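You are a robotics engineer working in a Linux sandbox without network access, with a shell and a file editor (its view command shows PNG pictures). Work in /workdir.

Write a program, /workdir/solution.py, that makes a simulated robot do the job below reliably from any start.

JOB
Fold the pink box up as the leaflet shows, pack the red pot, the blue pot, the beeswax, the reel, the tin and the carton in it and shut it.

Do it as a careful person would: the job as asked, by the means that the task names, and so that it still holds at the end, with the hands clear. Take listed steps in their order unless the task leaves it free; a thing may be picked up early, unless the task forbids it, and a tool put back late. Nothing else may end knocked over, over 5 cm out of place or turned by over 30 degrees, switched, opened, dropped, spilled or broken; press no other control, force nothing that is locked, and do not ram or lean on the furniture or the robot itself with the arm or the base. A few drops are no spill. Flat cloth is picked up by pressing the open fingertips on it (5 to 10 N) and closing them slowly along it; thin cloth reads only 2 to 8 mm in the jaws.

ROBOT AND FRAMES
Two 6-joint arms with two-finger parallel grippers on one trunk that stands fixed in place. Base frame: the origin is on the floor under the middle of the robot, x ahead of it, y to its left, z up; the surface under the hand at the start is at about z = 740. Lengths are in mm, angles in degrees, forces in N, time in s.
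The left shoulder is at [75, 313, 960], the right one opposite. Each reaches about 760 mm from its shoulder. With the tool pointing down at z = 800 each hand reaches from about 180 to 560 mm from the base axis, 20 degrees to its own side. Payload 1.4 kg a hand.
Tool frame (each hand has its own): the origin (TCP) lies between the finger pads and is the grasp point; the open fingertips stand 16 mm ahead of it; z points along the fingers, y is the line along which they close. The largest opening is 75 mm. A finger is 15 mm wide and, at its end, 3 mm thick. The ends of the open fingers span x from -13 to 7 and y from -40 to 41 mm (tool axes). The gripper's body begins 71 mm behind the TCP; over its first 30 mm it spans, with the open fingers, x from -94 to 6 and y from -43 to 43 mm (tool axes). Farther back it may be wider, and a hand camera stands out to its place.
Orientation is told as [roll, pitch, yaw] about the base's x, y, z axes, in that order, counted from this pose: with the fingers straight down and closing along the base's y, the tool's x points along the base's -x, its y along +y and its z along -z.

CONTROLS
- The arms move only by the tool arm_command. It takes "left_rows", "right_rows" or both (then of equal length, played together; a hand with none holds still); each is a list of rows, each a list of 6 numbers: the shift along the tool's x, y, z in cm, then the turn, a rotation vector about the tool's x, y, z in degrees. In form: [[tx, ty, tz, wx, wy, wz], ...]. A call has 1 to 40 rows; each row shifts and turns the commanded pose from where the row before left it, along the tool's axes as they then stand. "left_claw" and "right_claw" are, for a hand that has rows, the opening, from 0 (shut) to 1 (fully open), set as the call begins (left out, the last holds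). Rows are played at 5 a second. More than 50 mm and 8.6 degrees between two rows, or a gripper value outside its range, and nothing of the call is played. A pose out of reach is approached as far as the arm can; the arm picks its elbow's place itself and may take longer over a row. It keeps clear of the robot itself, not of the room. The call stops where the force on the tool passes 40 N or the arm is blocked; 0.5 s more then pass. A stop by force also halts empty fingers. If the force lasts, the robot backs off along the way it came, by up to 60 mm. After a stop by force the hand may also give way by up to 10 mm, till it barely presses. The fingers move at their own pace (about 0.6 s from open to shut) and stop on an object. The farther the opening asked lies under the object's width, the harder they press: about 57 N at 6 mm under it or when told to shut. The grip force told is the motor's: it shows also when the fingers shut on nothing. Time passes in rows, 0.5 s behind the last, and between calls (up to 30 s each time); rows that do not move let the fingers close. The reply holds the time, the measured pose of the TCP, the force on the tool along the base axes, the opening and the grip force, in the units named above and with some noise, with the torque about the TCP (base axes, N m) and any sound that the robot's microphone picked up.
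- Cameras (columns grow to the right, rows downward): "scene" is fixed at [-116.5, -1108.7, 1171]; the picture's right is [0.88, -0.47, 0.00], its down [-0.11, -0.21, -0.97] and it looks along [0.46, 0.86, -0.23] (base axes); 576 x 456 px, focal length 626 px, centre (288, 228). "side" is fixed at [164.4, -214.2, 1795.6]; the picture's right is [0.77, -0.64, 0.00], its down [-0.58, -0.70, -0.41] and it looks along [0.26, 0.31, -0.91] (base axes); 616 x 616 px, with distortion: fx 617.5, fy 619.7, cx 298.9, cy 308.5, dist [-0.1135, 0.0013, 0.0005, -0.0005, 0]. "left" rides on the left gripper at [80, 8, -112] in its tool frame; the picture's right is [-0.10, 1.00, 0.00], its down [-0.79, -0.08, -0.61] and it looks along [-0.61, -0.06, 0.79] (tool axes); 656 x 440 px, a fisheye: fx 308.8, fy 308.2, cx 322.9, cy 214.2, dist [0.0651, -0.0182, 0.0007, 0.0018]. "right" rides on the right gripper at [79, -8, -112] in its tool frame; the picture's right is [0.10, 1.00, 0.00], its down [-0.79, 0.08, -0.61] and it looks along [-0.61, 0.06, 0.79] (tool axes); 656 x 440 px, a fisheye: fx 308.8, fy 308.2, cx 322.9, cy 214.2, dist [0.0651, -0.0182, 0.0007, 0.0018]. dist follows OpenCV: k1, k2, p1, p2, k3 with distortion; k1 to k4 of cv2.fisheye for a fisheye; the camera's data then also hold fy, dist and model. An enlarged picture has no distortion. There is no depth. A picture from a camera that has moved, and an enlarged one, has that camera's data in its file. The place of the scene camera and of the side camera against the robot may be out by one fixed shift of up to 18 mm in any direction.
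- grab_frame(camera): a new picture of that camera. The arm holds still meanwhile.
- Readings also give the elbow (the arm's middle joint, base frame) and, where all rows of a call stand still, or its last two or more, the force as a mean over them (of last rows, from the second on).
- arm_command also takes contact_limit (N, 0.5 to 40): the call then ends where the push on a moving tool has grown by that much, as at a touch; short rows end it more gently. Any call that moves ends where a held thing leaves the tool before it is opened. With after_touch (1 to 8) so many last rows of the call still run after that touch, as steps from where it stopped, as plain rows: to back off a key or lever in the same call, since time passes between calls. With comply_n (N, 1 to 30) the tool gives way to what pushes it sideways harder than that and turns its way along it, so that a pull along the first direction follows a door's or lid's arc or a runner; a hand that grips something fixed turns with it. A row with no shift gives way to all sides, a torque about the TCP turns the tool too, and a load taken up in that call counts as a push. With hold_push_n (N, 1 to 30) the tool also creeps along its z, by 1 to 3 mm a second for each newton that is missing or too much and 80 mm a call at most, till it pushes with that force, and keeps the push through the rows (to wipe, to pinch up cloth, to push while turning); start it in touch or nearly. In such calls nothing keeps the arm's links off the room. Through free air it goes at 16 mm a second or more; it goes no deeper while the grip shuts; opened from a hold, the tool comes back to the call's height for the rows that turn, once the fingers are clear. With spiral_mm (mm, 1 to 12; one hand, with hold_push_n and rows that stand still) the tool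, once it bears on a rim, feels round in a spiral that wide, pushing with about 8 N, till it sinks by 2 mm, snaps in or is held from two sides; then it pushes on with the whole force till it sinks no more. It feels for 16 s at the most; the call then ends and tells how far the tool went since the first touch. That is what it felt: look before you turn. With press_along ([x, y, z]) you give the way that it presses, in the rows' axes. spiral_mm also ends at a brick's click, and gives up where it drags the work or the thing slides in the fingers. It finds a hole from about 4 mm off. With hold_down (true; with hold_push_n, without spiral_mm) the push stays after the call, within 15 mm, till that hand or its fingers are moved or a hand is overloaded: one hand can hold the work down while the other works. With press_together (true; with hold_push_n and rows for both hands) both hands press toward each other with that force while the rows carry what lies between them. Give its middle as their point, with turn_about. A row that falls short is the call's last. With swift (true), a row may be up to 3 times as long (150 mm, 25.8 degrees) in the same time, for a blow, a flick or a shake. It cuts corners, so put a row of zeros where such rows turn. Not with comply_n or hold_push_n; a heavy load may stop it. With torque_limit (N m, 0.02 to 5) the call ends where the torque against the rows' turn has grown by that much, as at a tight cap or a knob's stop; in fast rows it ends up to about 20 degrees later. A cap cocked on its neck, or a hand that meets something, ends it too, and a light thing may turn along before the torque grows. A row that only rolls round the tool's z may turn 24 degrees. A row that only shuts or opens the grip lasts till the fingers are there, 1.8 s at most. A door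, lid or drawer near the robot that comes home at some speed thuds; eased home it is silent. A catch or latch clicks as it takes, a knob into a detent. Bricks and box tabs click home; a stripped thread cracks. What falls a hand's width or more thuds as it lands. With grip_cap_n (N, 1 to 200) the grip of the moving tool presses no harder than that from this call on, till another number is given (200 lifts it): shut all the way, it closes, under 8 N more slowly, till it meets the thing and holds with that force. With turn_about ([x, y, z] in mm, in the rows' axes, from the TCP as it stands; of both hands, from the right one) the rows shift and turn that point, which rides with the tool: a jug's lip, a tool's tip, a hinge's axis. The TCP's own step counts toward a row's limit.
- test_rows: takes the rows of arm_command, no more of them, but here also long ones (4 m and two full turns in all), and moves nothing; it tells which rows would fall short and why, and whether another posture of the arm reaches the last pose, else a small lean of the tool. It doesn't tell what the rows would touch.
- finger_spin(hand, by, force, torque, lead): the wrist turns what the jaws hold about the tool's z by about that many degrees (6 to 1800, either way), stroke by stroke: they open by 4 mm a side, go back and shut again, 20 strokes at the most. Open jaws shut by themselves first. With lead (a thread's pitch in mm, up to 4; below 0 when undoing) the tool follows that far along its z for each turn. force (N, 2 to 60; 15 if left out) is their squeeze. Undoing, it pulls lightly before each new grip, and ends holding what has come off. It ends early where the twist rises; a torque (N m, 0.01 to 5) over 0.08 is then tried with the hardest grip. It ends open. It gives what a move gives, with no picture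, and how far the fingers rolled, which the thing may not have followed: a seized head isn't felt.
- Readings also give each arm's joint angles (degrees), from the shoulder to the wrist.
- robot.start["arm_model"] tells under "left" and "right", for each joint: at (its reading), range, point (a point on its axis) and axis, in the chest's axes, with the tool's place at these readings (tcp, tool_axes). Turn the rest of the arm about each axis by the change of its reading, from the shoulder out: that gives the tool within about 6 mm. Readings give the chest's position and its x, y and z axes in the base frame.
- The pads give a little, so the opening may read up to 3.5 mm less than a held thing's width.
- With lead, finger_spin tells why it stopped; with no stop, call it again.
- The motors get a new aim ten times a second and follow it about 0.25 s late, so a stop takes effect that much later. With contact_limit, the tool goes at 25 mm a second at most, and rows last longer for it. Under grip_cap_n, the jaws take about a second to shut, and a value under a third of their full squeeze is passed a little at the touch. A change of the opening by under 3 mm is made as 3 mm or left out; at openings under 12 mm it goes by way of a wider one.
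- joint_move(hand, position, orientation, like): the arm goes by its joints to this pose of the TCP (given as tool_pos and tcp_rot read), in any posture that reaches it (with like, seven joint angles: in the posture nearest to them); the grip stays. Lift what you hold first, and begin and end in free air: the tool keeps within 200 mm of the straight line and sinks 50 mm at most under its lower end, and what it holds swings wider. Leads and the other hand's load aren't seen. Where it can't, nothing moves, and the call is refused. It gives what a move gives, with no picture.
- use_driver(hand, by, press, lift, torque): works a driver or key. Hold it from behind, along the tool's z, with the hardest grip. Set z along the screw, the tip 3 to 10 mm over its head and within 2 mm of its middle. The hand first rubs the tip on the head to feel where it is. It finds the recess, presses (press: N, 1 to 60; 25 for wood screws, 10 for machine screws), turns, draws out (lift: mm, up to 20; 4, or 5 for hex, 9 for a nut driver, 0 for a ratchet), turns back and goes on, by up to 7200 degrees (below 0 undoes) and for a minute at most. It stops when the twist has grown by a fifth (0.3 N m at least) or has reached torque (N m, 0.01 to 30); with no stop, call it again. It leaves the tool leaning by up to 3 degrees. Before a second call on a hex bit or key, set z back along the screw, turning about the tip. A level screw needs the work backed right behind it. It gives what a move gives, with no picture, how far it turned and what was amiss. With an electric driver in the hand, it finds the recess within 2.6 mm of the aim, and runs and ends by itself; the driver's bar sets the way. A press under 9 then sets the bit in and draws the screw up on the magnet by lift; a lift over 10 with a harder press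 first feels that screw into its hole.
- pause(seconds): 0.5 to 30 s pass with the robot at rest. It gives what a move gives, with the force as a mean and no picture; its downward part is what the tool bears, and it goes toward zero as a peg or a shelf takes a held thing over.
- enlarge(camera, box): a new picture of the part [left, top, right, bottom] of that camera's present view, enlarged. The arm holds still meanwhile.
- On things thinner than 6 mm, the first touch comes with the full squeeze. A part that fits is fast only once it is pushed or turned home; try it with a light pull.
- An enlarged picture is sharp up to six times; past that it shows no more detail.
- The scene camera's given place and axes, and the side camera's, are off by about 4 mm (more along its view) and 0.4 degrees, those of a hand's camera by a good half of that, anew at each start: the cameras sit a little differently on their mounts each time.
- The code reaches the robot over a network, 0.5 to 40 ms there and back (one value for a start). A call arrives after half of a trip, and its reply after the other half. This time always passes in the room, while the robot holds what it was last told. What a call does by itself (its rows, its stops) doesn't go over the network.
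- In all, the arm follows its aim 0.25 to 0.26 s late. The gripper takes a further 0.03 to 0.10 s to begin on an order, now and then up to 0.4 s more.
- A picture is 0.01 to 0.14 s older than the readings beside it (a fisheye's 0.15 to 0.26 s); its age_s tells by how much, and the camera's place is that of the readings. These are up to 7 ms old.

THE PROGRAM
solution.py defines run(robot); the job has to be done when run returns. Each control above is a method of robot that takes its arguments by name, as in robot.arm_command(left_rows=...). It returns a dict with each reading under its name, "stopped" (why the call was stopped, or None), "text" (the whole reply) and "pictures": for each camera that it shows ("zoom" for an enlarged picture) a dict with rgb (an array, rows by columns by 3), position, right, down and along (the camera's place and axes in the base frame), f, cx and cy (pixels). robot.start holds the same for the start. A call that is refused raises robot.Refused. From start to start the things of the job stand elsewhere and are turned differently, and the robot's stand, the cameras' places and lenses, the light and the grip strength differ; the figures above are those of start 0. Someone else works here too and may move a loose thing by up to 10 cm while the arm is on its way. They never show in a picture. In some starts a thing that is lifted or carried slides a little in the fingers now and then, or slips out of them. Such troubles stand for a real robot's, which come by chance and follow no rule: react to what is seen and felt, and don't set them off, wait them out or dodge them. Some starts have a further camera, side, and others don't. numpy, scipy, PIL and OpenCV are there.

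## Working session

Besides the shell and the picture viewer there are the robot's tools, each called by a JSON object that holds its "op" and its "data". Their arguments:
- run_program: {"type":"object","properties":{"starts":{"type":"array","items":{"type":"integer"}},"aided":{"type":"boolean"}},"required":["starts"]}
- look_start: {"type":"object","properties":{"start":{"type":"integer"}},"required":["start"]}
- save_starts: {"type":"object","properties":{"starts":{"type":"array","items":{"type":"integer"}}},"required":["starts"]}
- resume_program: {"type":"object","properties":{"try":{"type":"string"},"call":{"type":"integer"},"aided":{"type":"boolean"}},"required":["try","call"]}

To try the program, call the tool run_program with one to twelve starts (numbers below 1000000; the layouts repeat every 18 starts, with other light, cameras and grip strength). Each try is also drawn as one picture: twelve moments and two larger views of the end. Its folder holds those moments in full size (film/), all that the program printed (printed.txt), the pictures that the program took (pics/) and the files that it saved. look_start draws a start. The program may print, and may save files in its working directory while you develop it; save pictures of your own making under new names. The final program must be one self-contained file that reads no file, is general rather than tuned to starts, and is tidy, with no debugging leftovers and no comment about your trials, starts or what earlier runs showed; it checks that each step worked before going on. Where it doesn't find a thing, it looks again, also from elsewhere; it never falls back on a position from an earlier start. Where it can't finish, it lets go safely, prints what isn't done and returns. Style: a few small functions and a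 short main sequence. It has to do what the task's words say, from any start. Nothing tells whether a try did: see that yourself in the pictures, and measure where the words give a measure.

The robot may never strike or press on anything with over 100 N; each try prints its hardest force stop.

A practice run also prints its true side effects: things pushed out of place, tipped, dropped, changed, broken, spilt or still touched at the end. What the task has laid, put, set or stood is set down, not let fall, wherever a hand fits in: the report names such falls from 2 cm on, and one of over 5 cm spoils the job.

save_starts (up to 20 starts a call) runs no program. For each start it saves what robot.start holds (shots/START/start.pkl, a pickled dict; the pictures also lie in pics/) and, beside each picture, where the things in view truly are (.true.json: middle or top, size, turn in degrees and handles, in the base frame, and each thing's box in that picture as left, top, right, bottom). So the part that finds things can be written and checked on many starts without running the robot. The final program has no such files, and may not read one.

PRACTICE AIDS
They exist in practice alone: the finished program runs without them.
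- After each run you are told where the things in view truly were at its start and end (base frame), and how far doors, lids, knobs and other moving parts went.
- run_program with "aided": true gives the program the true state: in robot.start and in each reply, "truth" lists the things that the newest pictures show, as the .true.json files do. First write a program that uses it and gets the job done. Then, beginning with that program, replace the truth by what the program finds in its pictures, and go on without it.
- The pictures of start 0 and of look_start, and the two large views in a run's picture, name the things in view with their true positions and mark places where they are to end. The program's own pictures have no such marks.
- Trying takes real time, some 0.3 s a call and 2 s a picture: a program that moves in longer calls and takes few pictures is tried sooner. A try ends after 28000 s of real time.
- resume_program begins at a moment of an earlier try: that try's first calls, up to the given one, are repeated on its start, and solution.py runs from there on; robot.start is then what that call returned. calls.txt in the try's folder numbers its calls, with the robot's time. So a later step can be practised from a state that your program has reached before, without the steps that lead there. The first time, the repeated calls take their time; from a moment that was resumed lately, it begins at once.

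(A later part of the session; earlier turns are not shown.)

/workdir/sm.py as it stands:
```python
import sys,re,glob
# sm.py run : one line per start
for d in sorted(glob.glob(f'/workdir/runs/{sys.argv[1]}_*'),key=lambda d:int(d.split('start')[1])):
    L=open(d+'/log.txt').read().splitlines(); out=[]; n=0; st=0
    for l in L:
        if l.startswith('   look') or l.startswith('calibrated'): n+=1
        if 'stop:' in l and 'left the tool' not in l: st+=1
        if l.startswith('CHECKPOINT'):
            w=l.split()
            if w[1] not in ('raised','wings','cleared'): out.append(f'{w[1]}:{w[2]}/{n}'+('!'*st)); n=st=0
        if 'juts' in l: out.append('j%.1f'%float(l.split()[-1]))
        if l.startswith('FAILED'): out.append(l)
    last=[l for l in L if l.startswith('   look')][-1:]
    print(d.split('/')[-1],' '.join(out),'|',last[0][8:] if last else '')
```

{"op": "run_program", "data": {"starts": [1,2,8,16,10,12,13,17], "aided": true}}

```text
start 1: the program ran to its end; ended at 1206 s after 632 calls; force stops 0; side effects: none; picture: runs/080_start1/film.png
truly, at the start (base frame, mm): pink box middle [385.0, -34.0, 741.0], turned -15.0 degrees; red pot middle [639.0, 81.0, 751.0], turned -147.0 degrees; pink box inside top [386.0, -32.0, 743.0], turned -15.0 degrees; blue pot middle [632.0, -15.0, 751.0], turned 95.0 degrees; beeswax middle [605.0, -109.0, 749.0], turned 114.0 degrees; reel middle [597.0, 172.0, 750.0], turned -11.0 degrees; tin middle [530.0, -170.0, 749.0], turned 162.0 degrees; carton middle [640.0, -225.0, 750.0], turned 173.0 degrees; pink box left back ear middle [316.0, 94.0, 741.0], turned to 0.0 degrees (shut 90.0, open 0.0); pink box left lid wing middle [352.0, 192.0, 741.0], turned to 0.0 degrees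 (shut 90.0, open 0.0); pink box back wall middle [413.0, 68.0, 741.0], turned to -0.0 degrees (shut 90.0, open 0.0); pink box left side middle [288.0, -8.0, 741.0], turned to -0.0 degrees (shut 90.0, open 0.0); pink box lid middle [439.0, 165.0, 741.0], turned to 0.0 degrees (shut 90.0, open 0.0); pink box right back ear middle [510.0, 42.0, 741.0], turned to 0.0 degrees (shut 90.0, open 0.0); pink box lid flap middle [464.0, 258.0, 741.0], turned to 0.0 degrees (shut 90.0, open 0.0); pink box right lid wing middle [527.0, 145.0, 741.0], turned to 0.0 degrees (shut 90.0, open 0.0)
truly, at the end (base frame, mm): pink box middle [372.0, -31.0, 741.0], turned -9.0 degrees; red pot middle [409.0, 17.0, 754.0], turned -160.0 degrees; pink box inside top [372.0, -30.0, 743.0], turned -9.0 degrees; blue pot middle [352.0, 27.0, 754.0], turned 148.0 degrees; beeswax middle [341.0, -15.0, 752.0], turned 174.0 degrees; reel middle [398.0, -29.0, 753.0], turned 75.0 degrees; tin middle [402.0, -74.0, 752.0], turned -132.0 degrees; carton middle [342.0, -59.0, 753.0], turned -10.0 degrees; pink box lid flap middle [379.0, 18.0, 939.0], turned to 27.1 degrees (shut 90.0, open 0.0); pink box left lid wing middle [313.0, 47.0, 850.0], turned to 94.8 degrees (shut 90.0, open 0.0); pink box lid middle [385.0, 55.0, 853.0], turned to 55.4 degrees (shut 90.0, open 0.0); pink box right lid wing middle [452.0, 25.0, 850.0], turned to 93.3 degrees (shut 90.0, open 0.0); pink box wall top middle [359.0, -109.0, 790.0], turned to 86.8 degrees (shut 90.0, open 0.0); pink box left side middle [296.0, -20.0, 766.0], turned to 89.4 degrees (shut 90.0, open 0.0); pink box left front ear middle [312.0, -102.0, 766.0], turned to 89.6 degrees (shut 90.0, open 0.0); pink box left back ear middle [335.0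, 54.0, 766.0], turned to 88.7 degrees (shut 90.0, open 0.0)
truly, parts that move: pink box left back ear turns from 90 (shut) to 0 (open) degrees: 0 at the start, -72.2 to 172.1 on the way, 88.7 at the end; pink box left lid wing turns from 90 (shut) to 0 (open) degrees: 0 at the start, 0 to 172 on the way, 94.8 at the end; pink box back wall turns from 90 (shut) to 0 (open) degrees: -0 at the start, -0.5 to 90.7 on the way, 90.6 at the end; pink box left side turns from 90 (shut) to 0 (open) degrees: -0 at the start, -0 to 160 on the way, 89.4 at the end; pink box lid turns from 90 (shut) to 0 (open) degrees: 0 at the start, -0.3 to 90.2 on the way, 55.4 at the end; pink box right back ear turns from 90 (shut) to 0 (open) degrees: 0 at the start, -30.1 to 172.1 on the way, 91.6 at the end; pink box lid flap turns from 90 (shut) to 0 (open) degrees: 0 at the start, 0 to 94.4 on the way, 27.1 at the end; pink box right lid wing turns from 90 (shut) to 0 (open) degrees: 0 at the start, 0 to 172 on the way, 93.3 at the end

start 2: the program ran to its end; ended at 923 s after 451 calls; force stops 3, the hardest at 40 N; side effects: kit box is still touched; picture: runs/080_start2/film.png
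truly, at the start (base frame, mm): pink box middle [446.0, -51.0, 741.0], turned -13.0 degrees; red pot middle [702.0, 137.0, 751.0], turned 158.0 degrees; pink box inside top [446.0, -49.0, 743.0], turned -13.0 degrees; blue pot middle [625.0, -87.0, 751.0], turned 131.0 degrees; beeswax middle [581.0, -231.0, 749.0], turned 137.0 degrees; reel middle [727.0, -65.0, 750.0], turned 64.0 degrees; tin middle [650.0, -266.0, 749.0], turned -176.0 degrees; carton middle [575.0, -318.0, 750.0], turned 4.0 degrees; pink box inner wall middle [409.0, -207.0, 741.0], turned to 0.0 degrees (shut 90.0, open 0.0); pink box left front ear middle [323.0, -133.0, 741.0], turned to -0.0 degrees (shut 90.0, open 0.0); pink box wall top middle [416.0, -181.0, 741.0], turned to -0.0 degrees (shut 90.0, open 0.0); pink box left back ear middle [372.0, 74.0, 741.0], turned to 0.0 degrees (shut 90.0, open 0.0); pink box left side middle [348.0, -28.0, 741.0], turned to -0.0 degrees (shut 90.0, open 0.0); pink box front wall middle [422.0, -154.0, 741.0], turned to -0.0 degrees (shut 90.0, open 0.0); pink box left lid wing middle [405.0, 174.0, 741.0], turned to 0.0 degrees (shut 90.0, open 0.0); pink box back wall middle [470.0, 52.0, 741.0], turned to -0.0 degrees (shut 90.0, open 0.0)
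truly, at the end (base frame, mm): pink box middle [402.0, -28.0, 741.0], turned 8.0 degrees; red pot middle [702.0, 137.0, 751.0], turned 158.0 degrees; pink box inside top [402.0, -26.0, 743.0], turned 8.0 degrees; blue pot middle [625.0, -87.0, 751.0], turned 131.0 degrees; beeswax middle [581.0, -231.0, 749.0], turned 137.0 degrees; reel middle [727.0, -65.0, 750.0], turned 64.0 degrees; tin middle [650.0, -266.0, 749.0], turned -176.0 degrees; carton middle [575.0, -318.0, 750.0], turned 4.0 degrees; pink box left back ear middle [343.0, 43.0, 765.0], turned to 91.1 degrees (shut 90.0, open 0.0); pink box back wall middle [388.0, 77.0, 742.0], turned to 0.3 degrees (shut 90.0, open 0.0); pink box right back ear middle [441.0, 59.0, 766.0], turned to 83.6 degrees (shut 90.0, open 0.0); pink box inner wall middle [417.0, -143.0, 789.0], turned to 67.9 degrees (shut 90.0, open 0.0); pink box left side middle [326.0, -38.0, 766.0], turned to 90.2 degrees (shut 90.0, open 0.0); pink box left front ear middle [365.0, -111.0, 765.0], turned to 91.7 degrees (shut 90.0, open 0.0); pink box wall top middle [418.0, -153.0, 766.0], turned to 25.9 degrees (shut 90.0, open 0.0); pink box right side middle [479.0, -18.0, 766.0], turned to 87.7 degrees (shut 90.0, open 0.0)
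truly, parts that move: pink box inner wall turns from 90 (shut) to 0 (open) degrees: 0 at the start, 0 to 115.2 on the way, 67.9 at the end; pink box left front ear turns from 90 (shut) to 0 (open) degrees: -0 at the start, -76.4 to 172.1 on the way, 91.7 at the end; pink box wall top turns from 90 (shut) to 0 (open) degrees: -0 at the start, -1.5 to 99.4 on the way, 25.9 at the end; pink box left back ear turns from 90 (shut) to 0 (open) degrees: 0 at the start, -76.4 to 172.1 on the way, 91.1 at the end; pink box left side turns from 90 (shut) to 0 (open) degrees: -0 at the start, -0 to 160.7 on the way, 90.2 at the end; pink box front wall turns from 90 (shut) to 0 (open) degrees: -0 at the start, -0.3 to 90.6 on the way, 27.2 at the end; pink box left lid wing turns from 90 (shut) to 0 (open) degrees: 0 at the start, 0 to 0.2 on the way, 0.2 at the end; pink box back wall turns from 90 (shut) to 0 (open) degrees: -0 at the start, -0.2 to 12.8 on the way, 0.3 at the end

start 8: the program ran to its end; ended at 1003 s after 506 calls; force stops 6, the hardest at 40 N; side effects: kit box is still touched; picture: runs/080_start8/film.png
truly, at the start (base frame, mm): pink box middle [324.0, 175.0, 741.0], turned 8.0 degrees; red pot middle [560.0, 324.0, 751.0], turned 172.0 degrees; pink box inside top [324.0, 177.0, 743.0], turned 8.0 degrees; blue pot middle [518.0, -55.0, 751.0], turned -170.0 degrees; beeswax middle [541.0, -195.0, 749.0], turned 87.0 degrees; reel middle [422.0, -47.0, 750.0], turned 11.0 degrees; tin middle [593.0, 135.0, 749.0], turned 139.0 degrees; carton middle [611.0, -126.0, 750.0], turned 103.0 degrees; pink box lid flap middle [283.0, 475.0, 741.0], turned to 0.0 degrees (shut 90.0, open 0.0); pink box lid middle [296.0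, 380.0, 741.0], turned to 0.0 degrees (shut 90.0, open 0.0); pink box left lid wing middle [206.0, 371.0, 741.0], turned to 0.0 degrees (shut 90.0, open 0.0); teal peg bar middle [386.0, -528.0, 753.0], turned -87.0 degrees; pink box right lid wing middle [385.0, 395.0, 741.0], turned to 0.0 degrees (shut 90.0, open 0.0); pink peg bar middle [436.0, -532.0, 753.0], turned 88.0 degrees; purple t-shirt middle [397.0, 669.0, 765.0], its own corners (two of the hem, then the upper outer ends) [[330.0, 667.0, 742.0], [396.0, 644.0, 767.0], [374.0, 749.0, 741.0], [376.0, 591.0, 741.0]], the middle of its top edge [467.0, 741.0, 741.0], 20% lying open; pink box back wall middle [309.0, 280.0, 741.0], turned to -0.0 degrees (shut 90.0, open 0.0)
truly, at the end (base frame, mm): pink box middle [397.0, -21.0, 741.0], turned 7.0 degrees; red pot middle [560.0, 324.0, 751.0], turned 172.0 degrees; pink box inside top [397.0, -19.0, 743.0], turned 7.0 degrees; blue pot middle [509.0, -313.0, 751.0], turned 161.0 degrees; beeswax middle [556.0, -184.0, 749.0], turned 97.0 degrees; reel middle [557.0, -61.0, 750.0], turned 2.0 degrees; tin middle [593.0, 135.0, 749.0], turned 139.0 degrees; carton middle [611.0, -126.0, 750.0], turned 103.0 degrees; pink box left back ear middle [339.0, 50.0, 765.0], turned to 90.9 degrees (shut 90.0, open 0.0); pink box inner wall middle [410.0, -129.0, 794.0], turned to 70.2 degrees (shut 90.0, open 0.0); pink box back wall middle [385.0, 84.0, 742.0], turned to 0.4 degrees (shut 90.0, open 0.0); pink box right back ear middle [438.0, 68.0, 766.0], turned to 78.9 degrees (shut 90.0, open 0.0); pink box wall top middle [412.0, -142.0, 773.0], turned to 21.6 degrees (shut 90.0, open 0.0); pink box left side middle [322.0, -30.0, 766.0], turned to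 90.5 degrees (shut 90.0, open 0.0); pink box left front ear middle [360.0, -103.0, 765.0], turned to 91.5 degrees (shut 90.0, open 0.0); pink box front wall middle [409.0, -121.0, 756.0], turned to 36.4 degrees (shut 90.0, open 0.0)
truly, parts that move: pink box lid flap turns from 90 (shut) to 0 (open) degrees: 0 at the start, 0 to 0.7 on the way, 0.5 at the end; pink box lid turns from 90 (shut) to 0 (open) degrees: 0 at the start, -0.4 to 0.3 on the way, -0 at the end; pink box left lid wing turns from 90 (shut) to 0 (open) degrees: 0 at the start, 0 to 0.7 on the way, 0.5 at the end; pink box right lid wing turns from 90 (shut) to 0 (open) degrees: 0 at the start, 0 to 0.6 on the way, 0.4 at the end; pink box back wall turns from 90 (shut) to 0 (open) degrees: -0 at the start, -0.2 to 13.2 on the way, 0.4 at the end; pink box inner wall turns from 90 (shut) to 0 (open) degrees: 0 at the start, 0 to 124.9 on the way, 70.2 at the end; pink box wall top turns from 90 (shut) to 0 (open) degrees: -0 at the start, -0.4 to 60.1 on the way, 21.6 at the end; pink box front wall turns from 90 (shut) to 0 (open) degrees: -0 at the start, -0.3 to 91.2 on the way, 36.4 at the end

start 16: the program ran to its end; ended at 1160 s after 598 calls; force stops 0; side effects: none; picture: runs/080_start16/film.png
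truly, at the start (base frame, mm): pink box middle [462.0, -127.0, 741.0], turned -166.0 degrees; red pot middle [476.0, 275.0, 751.0], turned -64.0 degrees; pink box inside top [462.0, -129.0, 743.0], turned -166.0 degrees; blue pot middle [627.0, -89.0, 751.0], turned -79.0 degrees; beeswax middle [689.0, -218.0, 749.0], turned 65.0 degrees; reel middle [616.0, 245.0, 750.0], turned 15.0 degrees; tin middle [667.0, 145.0, 749.0], turned -60.0 degrees; carton middle [596.0, 100.0, 750.0], turned 91.0 degrees; purple t-shirt middle [447.0, 669.0, 765.0], its own corners (two of the hem, then the upper outer ends) [[380.0, 667.0, 742.0], [446.0, 644.0, 767.0], [424.0, 749.0, 741.0], [426.0, 591.0, 741.0]], the middle of its top edge [517.0, 741.0, 741.0], 20% lying open; teal peg bar middle [436.0, -528.0, 753.0], turned -87.0 degrees; pink box right lid wing middle [425.0, -353.0, 741.0], turned to 0.0 degrees (shut 90.0, open 0.0); pink box right back ear middle [390.0, -254.0, 741.0], turned to 0.0 degrees (shut 90.0, open 0.0); pink peg bar middle [486.0, -532.0, 753.0], turned 88.0 degrees; pink box lid flap middle [536.0, -420.0, 741.0], turned to 0.0 degrees (shut 90.0, open 0.0); pink box lid middle [512.0, -327.0, 741.0], turned to -0.0 degrees (shut 90.0, open 0.0); pink peg bar middle [536.0, -528.0, 753.0], turned -89.0 degrees
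truly, at the end (base frame, mm): pink box middle [389.0, 40.0, 741.0], turned 177.0 degrees; red pot middle [357.0, -8.0, 754.0], turned -154.0 degrees; pink box inside top [389.0, 38.0, 743.0], turned 177.0 degrees; blue pot middle [417.0, -13.0, 754.0], turned -116.0 degrees; beeswax middle [422.0, 24.0, 752.0], turned 5.0 degrees; reel middle [367.0, 35.0, 753.0], turned -72.0 degrees; tin middle [357.0, 78.0, 752.0], turned -140.0 degrees; carton middle [414.0, 65.0, 753.0], turned -3.0 degrees; pink box lid middle [389.0, 33.0, 786.0], turned to 94.9 degrees (shut 90.0, open 0.0); pink box right lid wing middle [318.0, 39.0, 768.0], turned to 92.1 degrees (shut 90.0, open 0.0); pink box right side middle [313.0, 44.0, 766.0], turned to 89.6 degrees (shut 90.0, open 0.0); pink box wall top middle [394.0, 119.0, 790.0], turned to 86.5 degrees (shut 90.0, open 0.0); pink box right back ear middle [335.0, -35.0, 766.0], turned to 89.6 degrees (shut 90.0, open 0.0); pink box right front ear middle [346.0, 121.0, 766.0], turned to 89.6 degrees (shut 90.0, open 0.0); pink box inner wall middle [394.0, 115.0, 766.0], turned to 92.7 degrees (shut 90.0, open 0.0); pink box back wall middle [385.0, -42.0, 766.0], turned to 87.6 degrees (shut 90.0, open 0.0)
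truly, parts that move: pink box right lid wing turns from 90 (shut) to 0 (open) degrees: 0 at the start, 0 to 172 on the way, 92.1 at the end; pink box right back ear turns from 90 (shut) to 0 (open) degrees: 0 at the start, -48.4 to 172.1 on the way, 89.6 at the end; pink box lid flap turns from 90 (shut) to 0 (open) degrees: 0 at the start, 0 to 109.1 on the way, 84.8 at the end; pink box lid turns from 90 (shut) to 0 (open) degrees: -0 at the start, -0.4 to 94.9 on the way, 94.9 at the end; pink box right front ear turns from 90 (shut) to 0 (open) degrees: -0 at the start, -48.4 to 172.1 on the way, 89.6 at the end; pink box inner wall turns from 90 (shut) to 0 (open) degrees: 0 at the start, 0 to 110.3 on the way, 92.7 at the end; pink box right side turns from 90 (shut) to 0 (open) degrees: 0 at the start, 0 to 153 on the way, 89.6 at the end; pink box wall top turns from 90 (shut) to 0 (open) degrees: 0 at the start, -2.8 to 97.4 on the way, 86.5 at the end

start 10: the program ran to its end; ended at 1341 s after 728 calls; force stops 1, the hardest at 40 N; side effects: none; picture: runs/080_start10/film.png
truly, at the start (base frame, mm): pink box middle [385.0, -80.0, 741.0], turned 35.0 degrees; red pot middle [520.0, 87.0, 751.0], turned -170.0 degrees; pink box inside top [384.0, -79.0, 743.0], turned 35.0 degrees; blue pot middle [618.0, -32.0, 751.0], turned -13.0 degrees; beeswax middle [597.0, -348.0, 749.0], turned -140.0 degrees; reel middle [644.0, 39.0, 750.0], turned 1.0 degrees; tin middle [636.0, -142.0, 749.0], turned 119.0 degrees; carton middle [597.0, -238.0, 750.0], turned 83.0 degrees; pink box left front ear middle [364.0, -226.0, 741.0], turned to -0.0 degrees (shut 90.0, open 0.0); pink box left side middle [302.0, -138.0, 741.0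], turned to -0.0 degrees (shut 90.0, open 0.0); pink box front wall middle [446.0, -167.0, 741.0], turned to -0.0 degrees (shut 90.0, open 0.0); pink box wall top middle [461.0, -189.0, 741.0], turned to -0.0 degrees (shut 90.0, open 0.0); pink box inner wall middle [477.0, -211.0, 741.0], turned to 0.0 degrees (shut 90.0, open 0.0); pink box left back ear middle [242.0, -52.0, 741.0], turned to 0.0 degrees (shut 90.0, open 0.0); purple t-shirt middle [447.0, 519.0, 765.0], its own corners (two of the hem, then the upper outer ends) [[380.0, 517.0, 742.0], [446.0, 494.0, 767.0], [424.0, 599.0, 741.0], [426.0, 441.0, 741.0]], the middle of its top edge [517.0, 591.0, 741.0], 20% lying open; pink box back wall middle [324.0, 6.0, 741.0], turned to -0.0 degrees (shut 90.0, open 0.0)
truly, at the end (base frame, mm): pink box middle [392.0, -85.0, 741.0], turned -5.0 degrees; red pot middle [428.0, -37.0, 754.0], turned -165.0 degrees; pink box inside top [392.0, -83.0, 743.0], turned -5.0 degrees; blue pot middle [368.0, -32.0, 754.0], turned 45.0 degrees; beeswax middle [360.0, -78.0, 752.0], turned -60.0 degrees; reel middle [418.0, -84.0, 753.0], turned 13.0 degrees; tin middle [424.0, -130.0, 752.0], turned -173.0 degrees; carton middle [363.0, -118.0, 753.0], turned 173.0 degrees; pink box lid flap middle [396.0, -32.0, 942.0], turned to 1.0 degrees (shut 90.0, open 0.0); pink box left lid wing middle [327.0, -12.0, 849.0], turned to 93.7 degrees (shut 90.0, open 0.0); pink box lid middle [399.0, 0.0, 852.0], turned to 56.7 degrees (shut 90.0, open 0.0); pink box right lid wing middle [468.0, -24.0, 849.0], turned to 92.6 degrees (shut 90.0, open 0.0); pink box left side middle [315.0, -79.0, 766.0], turned to 89.2 degrees (shut 90.0, open 0.0); pink box left back ear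 middle [349.0, -2.0, 766.0], turned to 88.3 degrees (shut 90.0, open 0.0); pink box wall top middle [385.0, -163.0, 790.0], turned to 86.8 degrees (shut 90.0, open 0.0); pink box back wall middle [400.0, 11.0, 761.0], turned to 52.7 degrees (shut 90.0, open 0.0)
truly, parts that move: pink box left front ear turns from 90 (shut) to 0 (open) degrees: -0 at the start, -54.8 to 172.1 on the way, 89.6 at the end; pink box left side turns from 90 (shut) to 0 (open) degrees: -0 at the start, -0 to 155 on the way, 89.2 at the end; pink box front wall turns from 90 (shut) to 0 (open) degrees: -0 at the start, -0.3 to 90.6 on the way, 89.4 at the end; pink box wall top turns from 90 (shut) to 0 (open) degrees: -0 at the start, -3.9 to 97.2 on the way, 86.8 at the end; pink box inner wall turns from 90 (shut) to 0 (open) degrees: 0 at the start, 0 to 110.4 on the way, 92.4 at the end; pink box left back ear turns from 90 (shut) to 0 (open) degrees: 0 at the start, -54.8 to 172.1 on the way, 88.3 at the end; pink box back wall turns from 90 (shut) to 0 (open) degrees: -0 at the start, -0.3 to 90.6 on the way, 52.7 at the end; pink box lid turns from 90 (shut) to 0 (open) degrees: -0 at the start, -0.4 to 92.2 on the way, 56.7 at the end

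start 12: the program ran to its end; ended at 1060 s after 527 calls; force stops 3, the hardest at 40 N; side effects: kit box is still touched; picture: runs/080_start12/film.png
truly, at the start (base frame, mm): pink box middle [285.0, -112.0, 741.0], turned -23.0 degrees; red pot middle [505.0, 179.0, 751.0], turned 114.0 degrees; pink box inside top [286.0, -110.0, 743.0], turned -23.0 degrees; blue pot middle [501.0, -157.0, 751.0], turned 128.0 degrees; beeswax middle [439.0, -246.0, 749.0], turned -161.0 degrees; reel middle [536.0, -9.0, 750.0], turned 95.0 degrees; tin middle [536.0, -76.0, 749.0], turned -42.0 degrees; carton middle [546.0, -291.0, 750.0], turned -161.0 degrees; pink box right front ear middle [335.0, -250.0, 741.0], turned to -0.0 degrees (shut 90.0, open 0.0); pink box right side middle [378.0, -151.0, 741.0], turned to -0.0 degrees (shut 90.0, open 0.0); pink box front wall middle [244.0, -209.0, 741.0], turned to -0.0 degrees (shut 90.0, open 0.0); pink box wall top middle [233.0, -234.0, 741.0], turned to -0.0 degrees (shut 90.0, open 0.0); pink box inner wall middle [222.0, -259.0, 741.0], turned to 0.0 degrees (shut 90.0, open 0.0); pink box left back ear middle [234.0, 25.0, 741.0], turned to 0.0 degrees (shut 90.0, open 0.0); pink box left lid wing middle [284.0, 116.0, 741.0], turned to 0.0 degrees (shut 90.0, open 0.0); pink box back wall middle [327.0, -14.0, 741.0], turned to -0.0 degrees (shut 90.0, open 0.0)
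truly, at the end (base frame, mm): pink box middle [397.0, -19.0, 741.0], turned 6.0 degrees; red pot middle [570.0, 67.0, 751.0], turned 105.0 degrees; pink box inside top [397.0, -18.0, 743.0], turned 6.0 degrees; blue pot middle [565.0, -188.0, 751.0], turned 123.0 degrees; beeswax middle [471.0, -414.0, 749.0], turned 175.0 degrees; reel middle [538.0, -400.0, 750.0], turned 52.0 degrees; tin middle [565.0, -105.0, 749.0], turned -45.0 degrees; carton middle [546.0, -291.0, 750.0], turned -161.0 degrees; pink box inner wall middle [408.0, -129.0, 793.0], turned to 72.2 degrees (shut 90.0, open 0.0); pink box right back ear middle [439.0, 65.0, 766.0], turned to 86.2 degrees (shut 90.0, open 0.0); pink box left back ear middle [339.0, 53.0, 766.0], turned to 91.1 degrees (shut 90.0, open 0.0); pink box back wall middle [386.0, 86.0, 742.0], turned to 0.3 degrees (shut 90.0, open 0.0); pink box wall top middle [409.0, -142.0, 772.0], turned to 20.9 degrees (shut 90.0, open 0.0); pink box right side middle [474.0, -12.0, 766.0], turned to 88.1 degrees (shut 90.0, open 0.0); pink box left side middle [320.0, -27.0, 766.0], turned to 88.9 degrees (shut 90.0, open 0.0); pink box left front ear middle [357.0, -100.0, 766.0], turned to 93.5 degrees (shut 90.0, open 0.0)
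truly, parts that move: pink box right front ear turns from 90 (shut) to 0 (open) degrees: -0 at the start, -35.7 to 172.1 on the way, 92.8 at the end; pink box right side turns from 90 (shut) to 0 (open) degrees: -0 at the start, -0 to 148.6 on the way, 88.1 at the end; pink box front wall turns from 90 (shut) to 0 (open) degrees: -0 at the start, -0.3 to 90.6 on the way, 35 at the end; pink box wall top turns from 90 (shut) to 0 (open) degrees: -0 at the start, -6.4 to 97 on the way, 20.9 at the end; pink box inner wall turns from 90 (shut) to 0 (open) degrees: 0 at the start, 0 to 123.6 on the way, 72.2 at the end; pink box left back ear turns from 90 (shut) to 0 (open) degrees: 0 at the start, -49.3 to 172.1 on the way, 91.1 at the end; pink box left lid wing turns from 90 (shut) to 0 (open) degrees: 0 at the start, 0 to 0.3 on the way, 0.2 at the end; pink box back wall turns from 90 (shut) to 0 (open) degrees: -0 at the start, -0.5 to 12.8 on the way, 0.3 at the end

start 13: the program ran to its end; ended at 34 s after 29 calls; force stops 0; side effects: none; picture: runs/080_start13/film.png
truly, at the start (base frame, mm): pink box middle [424.0, -62.0, 741.0], turned 14.0 degrees; red pot middle [666.0, 247.0, 751.0], turned 114.0 degrees; pink box inside top [424.0, -61.0, 743.0], turned 14.0 degrees; blue pot middle [684.0, -33.0, 751.0], turned -118.0 degrees; beeswax middle [643.0, -243.0, 749.0], turned -15.0 degrees; reel middle [586.0, 102.0, 750.0], turned -136.0 degrees; tin middle [755.0, -243.0, 749.0], turned -14.0 degrees; carton middle [690.0, -113.0, 750.0], turned -94.0 degrees; pink box left front ear middle [353.0, -191.0, 741.0], turned to -0.0 degrees (shut 90.0, open 0.0); pink box left side middle [327.0, -86.0, 741.0], turned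 to -0.0 degrees (shut 90.0, open 0.0); pink box front wall middle [450.0, -165.0, 741.0], turned to -0.0 degrees (shut 90.0, open 0.0); pink box wall top middle [456.0, -191.0, 741.0], turned to -0.0 degrees (shut 90.0, open 0.0); pink box inner wall middle [463.0, -218.0, 741.0], turned to 0.0 degrees (shut 90.0, open 0.0); pink box left back ear middle [301.0, 16.0, 741.0], turned to 0.0 degrees (shut 90.0, open 0.0); pink box right front ear middle [548.0, -142.0, 741.0], turned to -0.0 degrees (shut 90.0, open 0.0); pink box right side middle [522.0, -38.0, 741.0], turned to -0.0 degrees (shut 90.0, open 0.0)
truly, at the end (base frame, mm): pink box middle [424.0, -62.0, 741.0], turned 14.0 degrees; red pot middle [666.0, 247.0, 751.0], turned 114.0 degrees; pink box inside top [424.0, -61.0, 743.0], turned 14.0 degrees; blue pot middle [684.0, -33.0, 751.0], turned -118.0 degrees; beeswax middle [643.0, -243.0, 749.0], turned -15.0 degrees; reel middle [586.0, 102.0, 750.0], turned -136.0 degrees; tin middle [755.0, -243.0, 749.0], turned -14.0 degrees; carton middle [690.0, -113.0, 750.0], turned -94.0 degrees; pink box lid middle [375.0, 138.0, 741.0], turned to 0.0 degrees (shut 90.0, open 0.0); pink box left side middle [327.0, -86.0, 741.0], turned to -0.0 degrees (shut 90.0, open 0.0); pink box back wall middle [399.0, 40.0, 741.0], turned to -0.0 degrees (shut 90.0, open 0.0); pink box left front ear middle [353.0, -191.0, 741.0], turned to -0.0 degrees (shut 90.0, open 0.0); pink box front wall middle [450.0, -165.0, 741.0], turned to -0.0 degrees (shut 90.0, open 0.0); pink box right lid wing middle [462.0, 163.0, 741.0], turned to 0.0 degrees (shut 90.0, open 0.0); pink box left lid wing middle [286.0, 119.0, 741.0], turned to 0.0 degrees (shut 90.0,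 open 0.0); pink box wall top middle [456.0, -191.0, 741.0], turned to -0.0 degrees (shut 90.0, open 0.0)
truly, parts that move: pink box left front ear turns from 90 (shut) to 0 (open) degrees: -0 at the start, -0 to -0 on the way, -0 at the end; pink box left side turns from 90 (shut) to 0 (open) degrees: -0 at the start, -0 to -0 on the way, -0 at the end; pink box front wall turns from 90 (shut) to 0 (open) degrees: -0 at the start, -0 to -0 on the way, -0 at the end; pink box wall top turns from 90 (shut) to 0 (open) degrees: -0 at the start, -0 to -0 on the way, -0 at the end; pink box inner wall turns from 90 (shut) to 0 (open) degrees: 0 at the start, 0 to 0 on the way, 0 at the end; pink box left back ear turns from 90 (shut) to 0 (open) degrees: 0 at the start, 0 to 0 on the way, 0 at the end; pink box right front ear turns from 90 (shut) to 0 (open) degrees: -0 at the start, -0 to -0 on the way, -0 at the end; pink box right side turns from 90 (shut) to 0 (open) degrees: -0 at the start, -0 to -0 on the way, -0 at the end

start 17: the program ran to its end; ended at 177 s after 97 calls; force stops 0; side effects: kit box is still touched; picture: runs/080_start17/film.png
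truly, at the start (base frame, mm): pink box middle [349.0, -269.0, 741.0], turned 24.0 degrees; red pot middle [406.0, 26.0, 751.0], turned -104.0 degrees; pink box inside top [348.0, -267.0, 743.0], turned 24.0 degrees; blue pot middle [499.0, -97.0, 751.0], turned 158.0 degrees; beeswax middle [435.0, -55.0, 749.0], turned 82.0 degrees; reel middle [482.0, 64.0, 750.0], turned -45.0 degrees; tin middle [568.0, -268.0, 749.0], turned -70.0 degrees; carton middle [557.0, -331.0, 750.0], turned 164.0 degrees; pink box left side middle [257.0, -309.0, 741.0], turned to -0.0 degrees (shut 90.0, open 0.0); pink box left back ear middle [215.0, -213.0, 741.0], turned to 0.0 degrees (shut 90.0, open 0.0); purple t-shirt middle [347.0, 519.0, 765.0], its own corners (two of the hem, then the upper outer ends) [[280.0, 517.0, 742.0], [346.0, 494.0, 767.0], [324.0, 599.0, 741.0], [326.0, 441.0, 741.0]], the middle of its top edge [417.0, 592.0, 741.0], 20% lying open; pink box left front ear middle [300.0, -407.0, 741.0], turned to -0.0 degrees (shut 90.0, open 0.0); pink box back wall middle [306.0, -172.0, 741.0], turned to -0.0 degrees (shut 90.0, open 0.0); pink box front wall middle [392.0, -366.0, 741.0], turned to -0.0 degrees (shut 90.0, open 0.0); pink box wall top middle [403.0, -391.0, 741.0], turned to -0.0 degrees (shut 90.0, open 0.0); pink box right side middle [441.0, -228.0, 741.0], turned to -0.0 degrees (shut 90.0, open 0.0)
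truly, at the end (base frame, mm): pink box middle [392.0, -34.0, 741.0], turned 1.0 degrees; red pot middle [566.0, -173.0, 751.0], turned -134.0 degrees; pink box inside top [392.0, -32.0, 743.0], turned 1.0 degrees; blue pot middle [569.0, -33.0, 751.0], turned 162.0 degrees; beeswax middle [484.0, -458.0, 749.0], turned 25.0 degrees; reel middle [554.0, -457.0, 750.0], turned -105.0 degrees; tin middle [568.0, -268.0, 749.0], turned -70.0 degrees; carton middle [557.0, -331.0, 750.0], turned 164.0 degrees; pink box back wall middle [391.0, 72.0, 741.0], turned to 0.1 degrees (shut 90.0, open 0.0); pink box left back ear middle [291.0, 70.0, 742.0], turned to 0.3 degrees (shut 90.0, open 0.0); pink box right side middle [493.0, -33.0, 742.0], turned to 0.4 degrees (shut 90.0, open 0.0); pink box right front ear middle [494.0, -141.0, 742.0], turned to 0.2 degrees (shut 90.0, open 0.0); pink box left side middle [291.0, -35.0, 742.0], turned to 0.3 degrees (shut 90.0, open 0.0); pink box right back ear middle [491.0, 72.0, 742.0], turned to 0.3 degrees (shut 90.0, open 0.0); pink box lid middle [390.0, 172.0, 742.0], turned to -0.1 degrees (shut 90.0, open 0.0); pink box front wall middle [393.0, -140.0, 742.0], turned to 0.2 degrees (shut 90.0, open 0.0)
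truly, parts that move: pink box left side turns from 90 (shut) to 0 (open) degrees: -0 at the start, -0 to 0.3 on the way, 0.3 at the end; pink box left back ear turns from 90 (shut) to 0 (open) degrees: 0 at the start, 0 to 0.3 on the way, 0.3 at the end; pink box left front ear turns from 90 (shut) to 0 (open) degrees: -0 at the start, -0 to -0 on the way, 0 at the end; pink box back wall turns from 90 (shut) to 0 (open) degrees: -0 at the start, -0 to 0.1 on the way, 0.1 at the end; pink box front wall turns from 90 (shut) to 0 (open) degrees: -0 at the start, -0 to 0.2 on the way, 0.2 at the end; pink box wall top turns from 90 (shut) to 0 (open) degrees: -0 at the start, -0 to -0 on the way, 0 at the end; pink box right side turns from 90 (shut) to 0 (open) degrees: -0 at the start, -0 to 0.5 on the way, 0.4 at the end; pink box right lid wing turns from 90 (shut) to 0 (open) degrees: 0 at the start, 0 to 0.4 on the way, 0 at the end
```

```bash
cd /workdir; python3 sm.py 080; cp -r dev dev_bak_080; awk '/CHECKPOINT bears/{f=1} f' runs/080_start2/log.txt | sed -E 's/ e\([^)]*\)//' | cut -c1-165 | head -52
```

```text
080_start1 found:20/1 laid:54/1 sides:139/7 fears:182/4 bears:224/4 tray:276/4 edges:398/10 gathered:450/0 open:463/1 packed:535/6 j23.5 j0.1 FAILED the box does not look as it should | failed 77 0.159
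080_start2 found:20/1 laid:44/1 sides:125/7 fears:168/4 bears:210/4 FAILED the front wall is not locked | 52 t=878 wrong=0.018 (400,-26,6) (398,-31,741,6,0) front=31.4/25 roll=111.2/118
080_start8 found:20/1 laid:110/2! sides:191/7 fears:234/4 bears:276/4 FAILED the front wall is not locked | 64 t=958 wrong=0.034 (404,-25,6) (396,-24,741,6,0) front=38.9/39 roll=86.9/92
080_start10 found:20/1 laid:59/1 sides:175/10 fears:218/4 bears:260/4 tray:318/4! edges:440/10 gathered:472/0 open:486/1 packed:595/11 j24.3 j18.5 j2.1 FAILED the box does not look as it should | failed 89 0.51
080_start12 found:20/1 laid:98/1 sides:176/7 fears:219/4 bears:261/4 FAILED the front wall is not locked | 56 t=1016 wrong=0.017 (394,-19,5) (396,-22,741,5,0) front=35.3/35 roll=86.1/93
080_start13 FAILED the blue pot is not to be seen | 
080_start16 found:20/1 laid:60/1 sides:168/9 fears:211/4 bears:253/4 tray:306/4! edges:423/10 gathered:454/0 open:467/1 packed:551/7 j-0.2 done:598/1 | 76 t=1160 wrong=0.084 (378,43,177) (389,40,741,177,0) back=91.5/88 lid=89.2/95
080_start17 found:20/1 laid:92/1 FAILED the right hand does not reach [489. -78. 802.] (15, [ 30.  81.  14.  88.  87. -60.]) | 29 t=175 wrong=0.015 (386,-34,1) (392,-34,741,1,0) side+=-0.0/0 side-=0.1/0 fear+=0.1/0 fear-=-0.5/0
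CHECKPOINT bears 210 t=430
hold l (-4,39,-1) d(-4,3,-4) F(0,-1,-24) o0 | [383, -41, 741, 0] bear+=91.2 bear-=92.1 side+=85.9 side-=87.3
   look 40 t=442 wrong=0.012 (386,-37,-0) (383,-41,741,0,0) front=-0.1/0 roll=0.2/1
landed r (-4,-159,1) d(-4,-2,2) F(-1,-1,-9) o71 | [383, -41, 741, 0] 
closed r (-4,-159,1) d(-4,-8,1) F(2,3,-10) o59 | [383, -41, 741, 0] 
pry r (-5,-157,0) d(-5,-6,-1) F(1,2,-18) o51 | [383, -41, 741, 0] 
rolled 12 r (-4,-155,7) d(-4,-8,-1) F(0,2,-22) o50 | [383, -41, 741, 0] inner=9.0 top=8.9
rolled 24 r (-5,-152,12) d(-5,-7,-1) F(2,2,-19) o48 | [383, -41, 741, 0] inner=21.5 top=10.7
rolled 36 r (-3,-148,11) d(-3,-7,-6) F(3,2,-15) o32 | [383, -41, 741, 0] bear+=87.3 fear+=100.2 inner=7.0 top=-0.9
   look 41 t=463 wrong=0.011 (385,-37,-0) (383,-41,741,0,0) front=-4.1/0 roll=10.4/6
landed r (-4,-158,2) d(-4,-2,2) F(2,-1,-10) o72 | [383, -41, 741, 0] 
closed r (-4,-158,1) d(-4,-8,1) F(2,3,-10) o60 | [383, -41, 741, 0] 
pry r (-4,-156,0) d(-4,-7,-1) F(1,2,-19) o53 | [383, -41, 741, 0] 
rolled 12 r (-4,-155,8) d(-4,-10,-1) F(-2,1,-19) o48 | [383, -41, 741, 0] inner=20.5 top=5.5
rolled 24 r (-5,-152,12) d(-5,-11,-1) F(2,2,-20) o48 | [383, -41, 741, 0] inner=32.4
rolled 36 r (-5,-153,19) d(-5,-14,2) F(2,4,-21) o35 | [383, -41, 741, 0] fear+=92.7 inner=45.6
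   look 42 t=486 wrong=0.011 (385,-36,-0) (383,-41,741,0,0) front=-0.8/-0 roll=18.0/19
edge r (0,-159,31) d(0,-12,1) F(-1,8,-8) o74 | [383, -41, 741, 0] inner=18.8 top=-0.1
front r (-6,-141,55) d(-6,1,1) F(-3,2,2) o75 | [383, -41, 741, 0] front=7.0 inner=24.7 top=3.4
front r (-2,-124,63) d(-2,-7,-1) F(-1,4,1) o75 | [383, -41, 741, 0] front=14.5 inner=33.7 top=8.1
front r (-1,-97,62) d(-1,-10,-2) F(-2,3,2) o75 | [383, -41, 741, 0] front=38.5 inner=21.8 top=3.6
front r (0,-73,80) d(0,-8,13) F(-2,6,-7) o74 | [383, -41, 741, 0] front=71.9 top=1.1
front rest r (-2,-183,83) d(-2,-3,-3) F(4,-1,0) o75 | [383, -41, 741, 0] front=39.1
   look 43 t=503 wrong=0.013 (386,-37,-0) (383,-41,741,0,0) front=37.4/39 roll=23.7/22
CHECKPOINT raised 249 t=503
touch r (-5,-164,44) d(-5,-2,-2) F(-1,1,-0) o54 | [383, -42, 741, 0] 
up r (-3,-123,65) d(-3,-4,-1) F(-2,1,1) o54 | [383, -42, 741, 0] front=68.1 inner=22.6
up r (-2,-87,65) d(-2,-0,-0) F(-2,2,0) o54 | [383, -42, 741, 0] front=90.1 inner=26.3 top=4.4
up r (-2,-86,63) d(-2,-1,-0) F(-1,1,-1) o54 | [383, -42, 741, 0] 
up r (-3,-81,52) d(-3,-4,-2) F(-1,1,-5) o55 | [383, -42, 741, 0] inner=41.5 top=11.6
roll 90 w=55 r (-4,-73,36) d(-4,-6,-5) F(-1,2,-6) o55 | [383, -42, 741, 0] inner=57.8 top=32.2
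roll 105 w=49 r (-3,-73,32) d(-3,-7,-3) F(0,1,-3) o49 | [383, -42, 741, 0] inner=60.6 top=46.9
roll 120 w=42 r (-2,-72,26) d(-2,-6,-3) F(0,0,-2) o42 | [383, -42, 741, 0] inner=62.4 top=64.6
roll 135 w=35 r (-3,-72,18) d(-3,-5,-7) F(3,-0,-4) o35 | [383, -42, 741, 0] fear+=89.4 fear-=89.4 front=87.6 inner=64.5 top=79.5
roll 150 w=27 r (-4,-74,12) d(-4,-4,-8) F(2,1,-2) o28 | [383, -42, 741, 0] inner=74.5 top=82.1
low r (-1,-73,8) d(-1,-1,-4) F(1,1,-3) o21 | [383, -42, 741, 0] inner=96.1 top=69.8
squeeze r (-2,-81,9) d(-2,-2,-10) F(-5,-2,6) o8 | [383, -42, 741, -1] inner=112.4 top=67.6
stroke r (-1,-81,7) d(-1,-3,-12) F(-1,-1,-7) o9 | [383, -42, 741, -1] 
stroke r (-4,-83,-0) d(-4,-4,-12) F(0,-1,-27) o9 | [383, -42, 741, -1] inner=108.9 top=71.3
open r (-4,-77,8) d(-4,-3,-6) F(1,1,0) o30 | [383, -42, 741, -1] inner=99.2 top=63.8
seated r (-4,-78,47) d(-4,-3,-1) F(-1,-2,-28) o60 | [383, -42, 741, -1] fear+=92.0 fear-=92.1 front=51.6 inner=79.8 top=43.2
   look 44 t=553 wrong=0.019 (387,-39,-1) (383,-42,741,-1,0) front=51.0/52 roll=104.2/108
CHECKPOINT raised 272 t=553
touch r (-4,-102,40) d(-4,-3,-1) F(-2,0,2) o55 | [383, -42, 741, -1] inner=64.8
up r (-3,-85,33) d(-3,-2,-1) F(0,2,-0) o55 | [383, -42, 741, -1] fear+=93.3 front=60.1 inner=69.5 top=48.7
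up r (-3,-67,26) d(-3,3,6) F(1,3,-6) o55 | [383, -42, 741, -1] fear+=103.5 front=70.2 inner=71.4
up r (-5,-86,57) d(-5,-2,-7) F(1,-0,1) o55 | [383, -42, 741, -1] fear+=91.5 front=58.5 inner=64.7 top=43.6
up r (-6,-85,37) d(-6,-8,-16) F(2,1,-1) o55 | [383, -42, 741, -1] front=48.3 inner=67.6 top=45.2
roll 90 w=55 r (-7,-77,23) d(-7,-10,-17) F(-0,0,-2) o55 | [383, -42, 741, -1] inner=74.1 top=48.8
roll 105 w=49 r (-6,-80,18) d(-6,-13,-17) F(0,-0,0) o49 | [383, -42, 741, -1] fear+=86.2 front=39.8
roll 120 w=42 r (-6,-78,17) d(-6,-12,-13) F(-0,1,-0) o44 | [383, -42, 741, -1] fear+=124.0 fear-=124.3 front=49.3 inner=104.4 top=19.4
roll 135 w=35 r (-5,-75,17) d(-5,-7,-8) F(4,4,-4) o42 | [384, -42, 741, 0] fear+=151.6 fear-=151.3 front=62.4 inner=113.7 top=6.1
```

```bash
cd /workdir; for r in 079_start1 079_start8 079_start16 080_start1 080_start10 080_start16 080_start8 080_start12; do echo "== $r"; awk '/CHECKPOINT raised/{f=1} f{print} /^seated/{if(f)exit}' runs/$r/log.txt | grep -E "^(roll 1[35]|low|squeeze|stroke|open|seated)" | sed -E 's/ \[[^]]*\]//; s/ o([0-9]+) \|/ o\1/' | cut -c1-150; done
```

```text
== 079_start1
roll 135 w=35 r (-1,-71,20) d(-1,-3,-4) e(-2,2,-3) F(2,0,-4) o36 inner=41.1 top=97.2
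roll 150 w=27 r (-1,-73,15) d(-1,-3,-5) e(-4,5,-1) F(3,2,-5) o26 inner=58.3
low r (-1,-72,15) d(-1,-0,3) e(4,7,-2) F(1,2,-6) o23 inner=63.2
squeeze r (-1,-80,17) d(-1,-1,-2) e(-1,4,0) F(-3,-2,2) o8 inner=110.8 top=69.3
stroke r (-1,-80,15) d(-1,-2,-4) e(-2,2,0) F(-4,-2,-14) o9 
stroke r (-5,-83,8) d(-5,-4,-4) e(-7,10,1) F(1,-0,-31) o9 inner=99.9 top=80.6 heard: click, click
open r (-3,-76,12) d(-3,-2,-2) e(-3,7,0) F(3,2,-1) o30 
seated r (-1,-76,52) d(0,0,0) e(0,0,0) F(-1,-0,-9) o60 
== 079_start8
roll 135 w=35 r (-3,-74,20) d(-3,-7,-5) e(6,5,4) F(3,-0,-4) o35 fear+=89.6 fear-=89.6 front=88.1 top=93.8
roll 150 w=27 r (-2,-73,16) d(-2,-3,-4) e(17,3,1) F(2,-1,-3) o28 inner=55.2 top=96.9
low r (-2,-73,15) d(-2,-1,3) e(22,6,2) F(1,1,-5) o22 inner=63.5
squeeze r (-2,-81,17) d(-2,-2,-2) e(18,3,-1) F(-5,-4,3) o9 inner=109.7 top=70.4
stroke r (-2,-81,16) d(-2,-3,-3) e(16,1,0) F(-2,-2,-11) o9 
stroke r (-4,-83,0) d(-4,-5,-12) e(6,4,0) F(-0,-1,-27) o9 inner=96.6 top=83.9 heard: click, click
open r (-6,-83,6) d(-6,-9,-8) e(2,13,1) F(1,1,1) o30 
seated r (-4,-82,48) d(-4,-7,0) e(6,7,5) F(2,1,-27) o60 inner=91.3 top=87.9
== 079_start16
roll 135 w=35 l (2,-70,24) d(2,-3,-1) e(2,-6,1) F(-2,0,-6) o35 inner=35.1
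roll 150 w=27 l (2,-72,16) d(2,-2,-4) e(2,-5,2) F(-2,0,-3) o27 inner=53.2
low l (2,-72,16) d(1,1,4) e(8,-6,2) F(-3,3,-6) o23 inner=60.3
squeeze l (1,-80,19) d(1,-1,-0) e(6,-3,1) F(4,-2,1) o8 inner=107.6 top=72.7
stroke l (2,-80,16) d(2,-1,-3) e(6,-2,2) F(3,-2,-13) o9 
stroke l (7,-82,7) d(7,-3,-5) e(-1,-14,1) F(1,-1,-30) o9 inner=98.9 top=81.5 heard: click, click
open l (1,-75,13) d(0,-1,-1) e(-0,-3,4) F(-3,2,-0) o30 
seated l (1,-78,65) d(0,0,0) e(0,0,0) F(-0,2,-1) o60 
== 080_start1
roll 135 w=35 r (-2,-73,23) d(-2,-5,-1) e(12,5,1) F(2,0,-4) o35 fear+=90.8 fear-=90.8 front=89.0 inner=40.0 top=97.4
roll 150 w=27 r (-3,-73,16) d(-3,-3,-5) e(13,5,2) F(4,1,-4) o27 inner=55.2
low r (-2,-73,15) d(-2,-1,3) e(20,3,1) F(2,2,-4) o22 inner=65.8 top=94.2
squeeze r (-2,-81,18) d(-2,-3,-1) e(17,6,-0) F(-4,-4,3) o9 inner=106.7 top=73.5
stroke r (-2,-81,16) d(-2,-2,-3) e(15,2,1) F(-2,-2,-13) o9 
stroke r (-6,-83,9) d(-6,-5,-3) e(10,10,1) F(-1,-1,-31) o9 inner=99.5 top=80.9 heard: click, click
open r (-3,-80,15) d(-3,-6,1) e(7,4,2) F(3,2,-0) o30 
seated r (-5,-81,48) d(-5,-6,-0) e(3,8,6) F(1,1,-28) o60 inner=90.7 top=88.5
== 080_start10
roll 135 w=35 r (-1,-70,21) d(-1,-3,-4) e(-4,6,1) F(2,0,-4) o35 fear+=90.0 fear-=90.0 front=88.1 inner=40.6 top=96.9
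roll 150 w=27 r (-2,-72,14) d(-2,-1,-6) e(-2,5,-2) F(3,-0,-4) o27 inner=56.5
low r (-1,-72,14) d(-1,1,2) e(6,5,-2) F(3,3,-4) o23 inner=63.2
squeeze r (-2,-79,17) d(-2,-1,-2) e(2,4,-2) F(-3,-2,3) o8 inner=110.4 top=69.7
stroke r (-1,-80,15) d(-1,-1,-4) e(1,3,-3) F(0,-1,-13) o9 
stroke r (-4,-81,-1) d(-4,-3,-13) e(-4,10,-3) F(-1,-1,-26) o9 inner=97.0 top=83.5 heard: click, click
open r (-2,-77,9) d(-2,-3,-5) e(-7,8,-0) F(2,1,0) o30 
seated r (-5,-78,47) d(-4,-3,-1) e(-7,6,-0) F(-0,-1,-27) o60 inner=88.6 top=90.6
== 080_start16
roll 135 w=35 l (3,-72,23) d(3,-4,-2) e(0,-5,2) F(-2,-0,-4) o35 fear+=90.0 fear-=90.0 front=88.1 inner=39.0 top=97.1
roll 150 w=27 l (3,-71,16) d(3,-1,-4) e(1,-10,3) F(-3,1,-5) o27 inner=54.1
low l (3,-72,15) d(2,0,3) e(8,-9,2) F(-3,2,-4) o22 inner=62.4
squeeze l (2,-79,18) d(2,-0,-1) e(7,-6,-0) F(4,-3,2) o8 inner=110.3 top=69.8
stroke l (3,-79,16) d(3,-0,-3) e(6,-5,-0) F(2,-1,-13) o9 
stroke l (8,-81,7) d(7,-3,-5) e(-0,-16,-0) F(1,-2,-30) o9 inner=99.6 top=80.8 heard: click, click
open l (4,-76,12) d(4,-2,-2) e(-2,-9,2) F(-3,2,-0) o30 
seated l (5,-77,45) d(4,-2,-3) e(-3,-8,-1) F(2,-1,-26) o60 inner=89.0 top=90.2
== 080_start8
roll 135 w=35 r (0,-67,38) d(0,1,13) e(26,10,-5) F(2,2,-12) o35 fear-=96.7 inner=98.2
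roll 150 w=27 r (1,-68,35) d(1,2,15) e(21,4,-2) F(3,2,-14) o29 fear+=89.5 fear-=91.5 inner=109.6 top=18.3
low r (1,-71,34) d(1,1,22) e(18,5,-4) F(3,1,-13) o22 inner=117.1 top=22.2
squeeze r (2,-78,35) d(2,1,16) e(11,-3,-4) F(-2,-1,-7) o10 inner=124.9 top=44.7
stroke r (2,-79,31) d(1,-0,12) e(8,-5,-3) F(-0,-1,-20) o9 inner=120.6 top=57.0
stroke r (2,-79,3) d(1,1,-0) e(-0,-2,-0) F(-1,-0,-1) o9 top=60.1
open r (1,-70,12) d(1,4,-2) e(6,-6,0) F(1,0,1) o30 front=87.9 inner=104.9 top=46.4
seated r (-2,-75,48) d(-2,-0,-0) e(-0,4,-1) F(-1,-1,-27) o60 fear+=95.1 fear-=95.1 front=51.2 inner=89.3 top=34.0
== 080_start12
roll 135 w=35 r (-3,-71,19) d(-3,-4,-6) e(-7,5,-0) F(2,1,-3) o35 fear+=90.0 fear-=90.0 front=88.2 top=96.6
roll 150 w=27 r (-3,-72,15) d(-3,-2,-6) e(-6,8,0) F(2,1,-4) o28 inner=55.9
low r (-2,-72,14) d(-2,1,2) e(2,8,-1) F(1,3,-5) o23 inner=62.0
squeeze r (-2,-79,17) d(-2,-0,-2) e(1,8,1) F(-4,-2,2) o9 inner=111.1 top=69.0
stroke r (-2,-80,15) d(-2,-1,-5) e(1,5,0) F(-5,-3,-14) o9 
stroke r (-7,-82,8) d(-7,-3,-4) e(-3,15,1) F(-2,-1,-31) o9 
open r (-2,-73,14) d(-2,1,0) e(3,6,-1) F(2,1,-1) o30 front=87.8 inner=87.1
seated r (-4,-76,46) d(-4,-1,-2) e(-4,6,2) F(-1,-1,-27) o59 fear-=91.5 front=52.5 inner=75.0 top=47.5
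```

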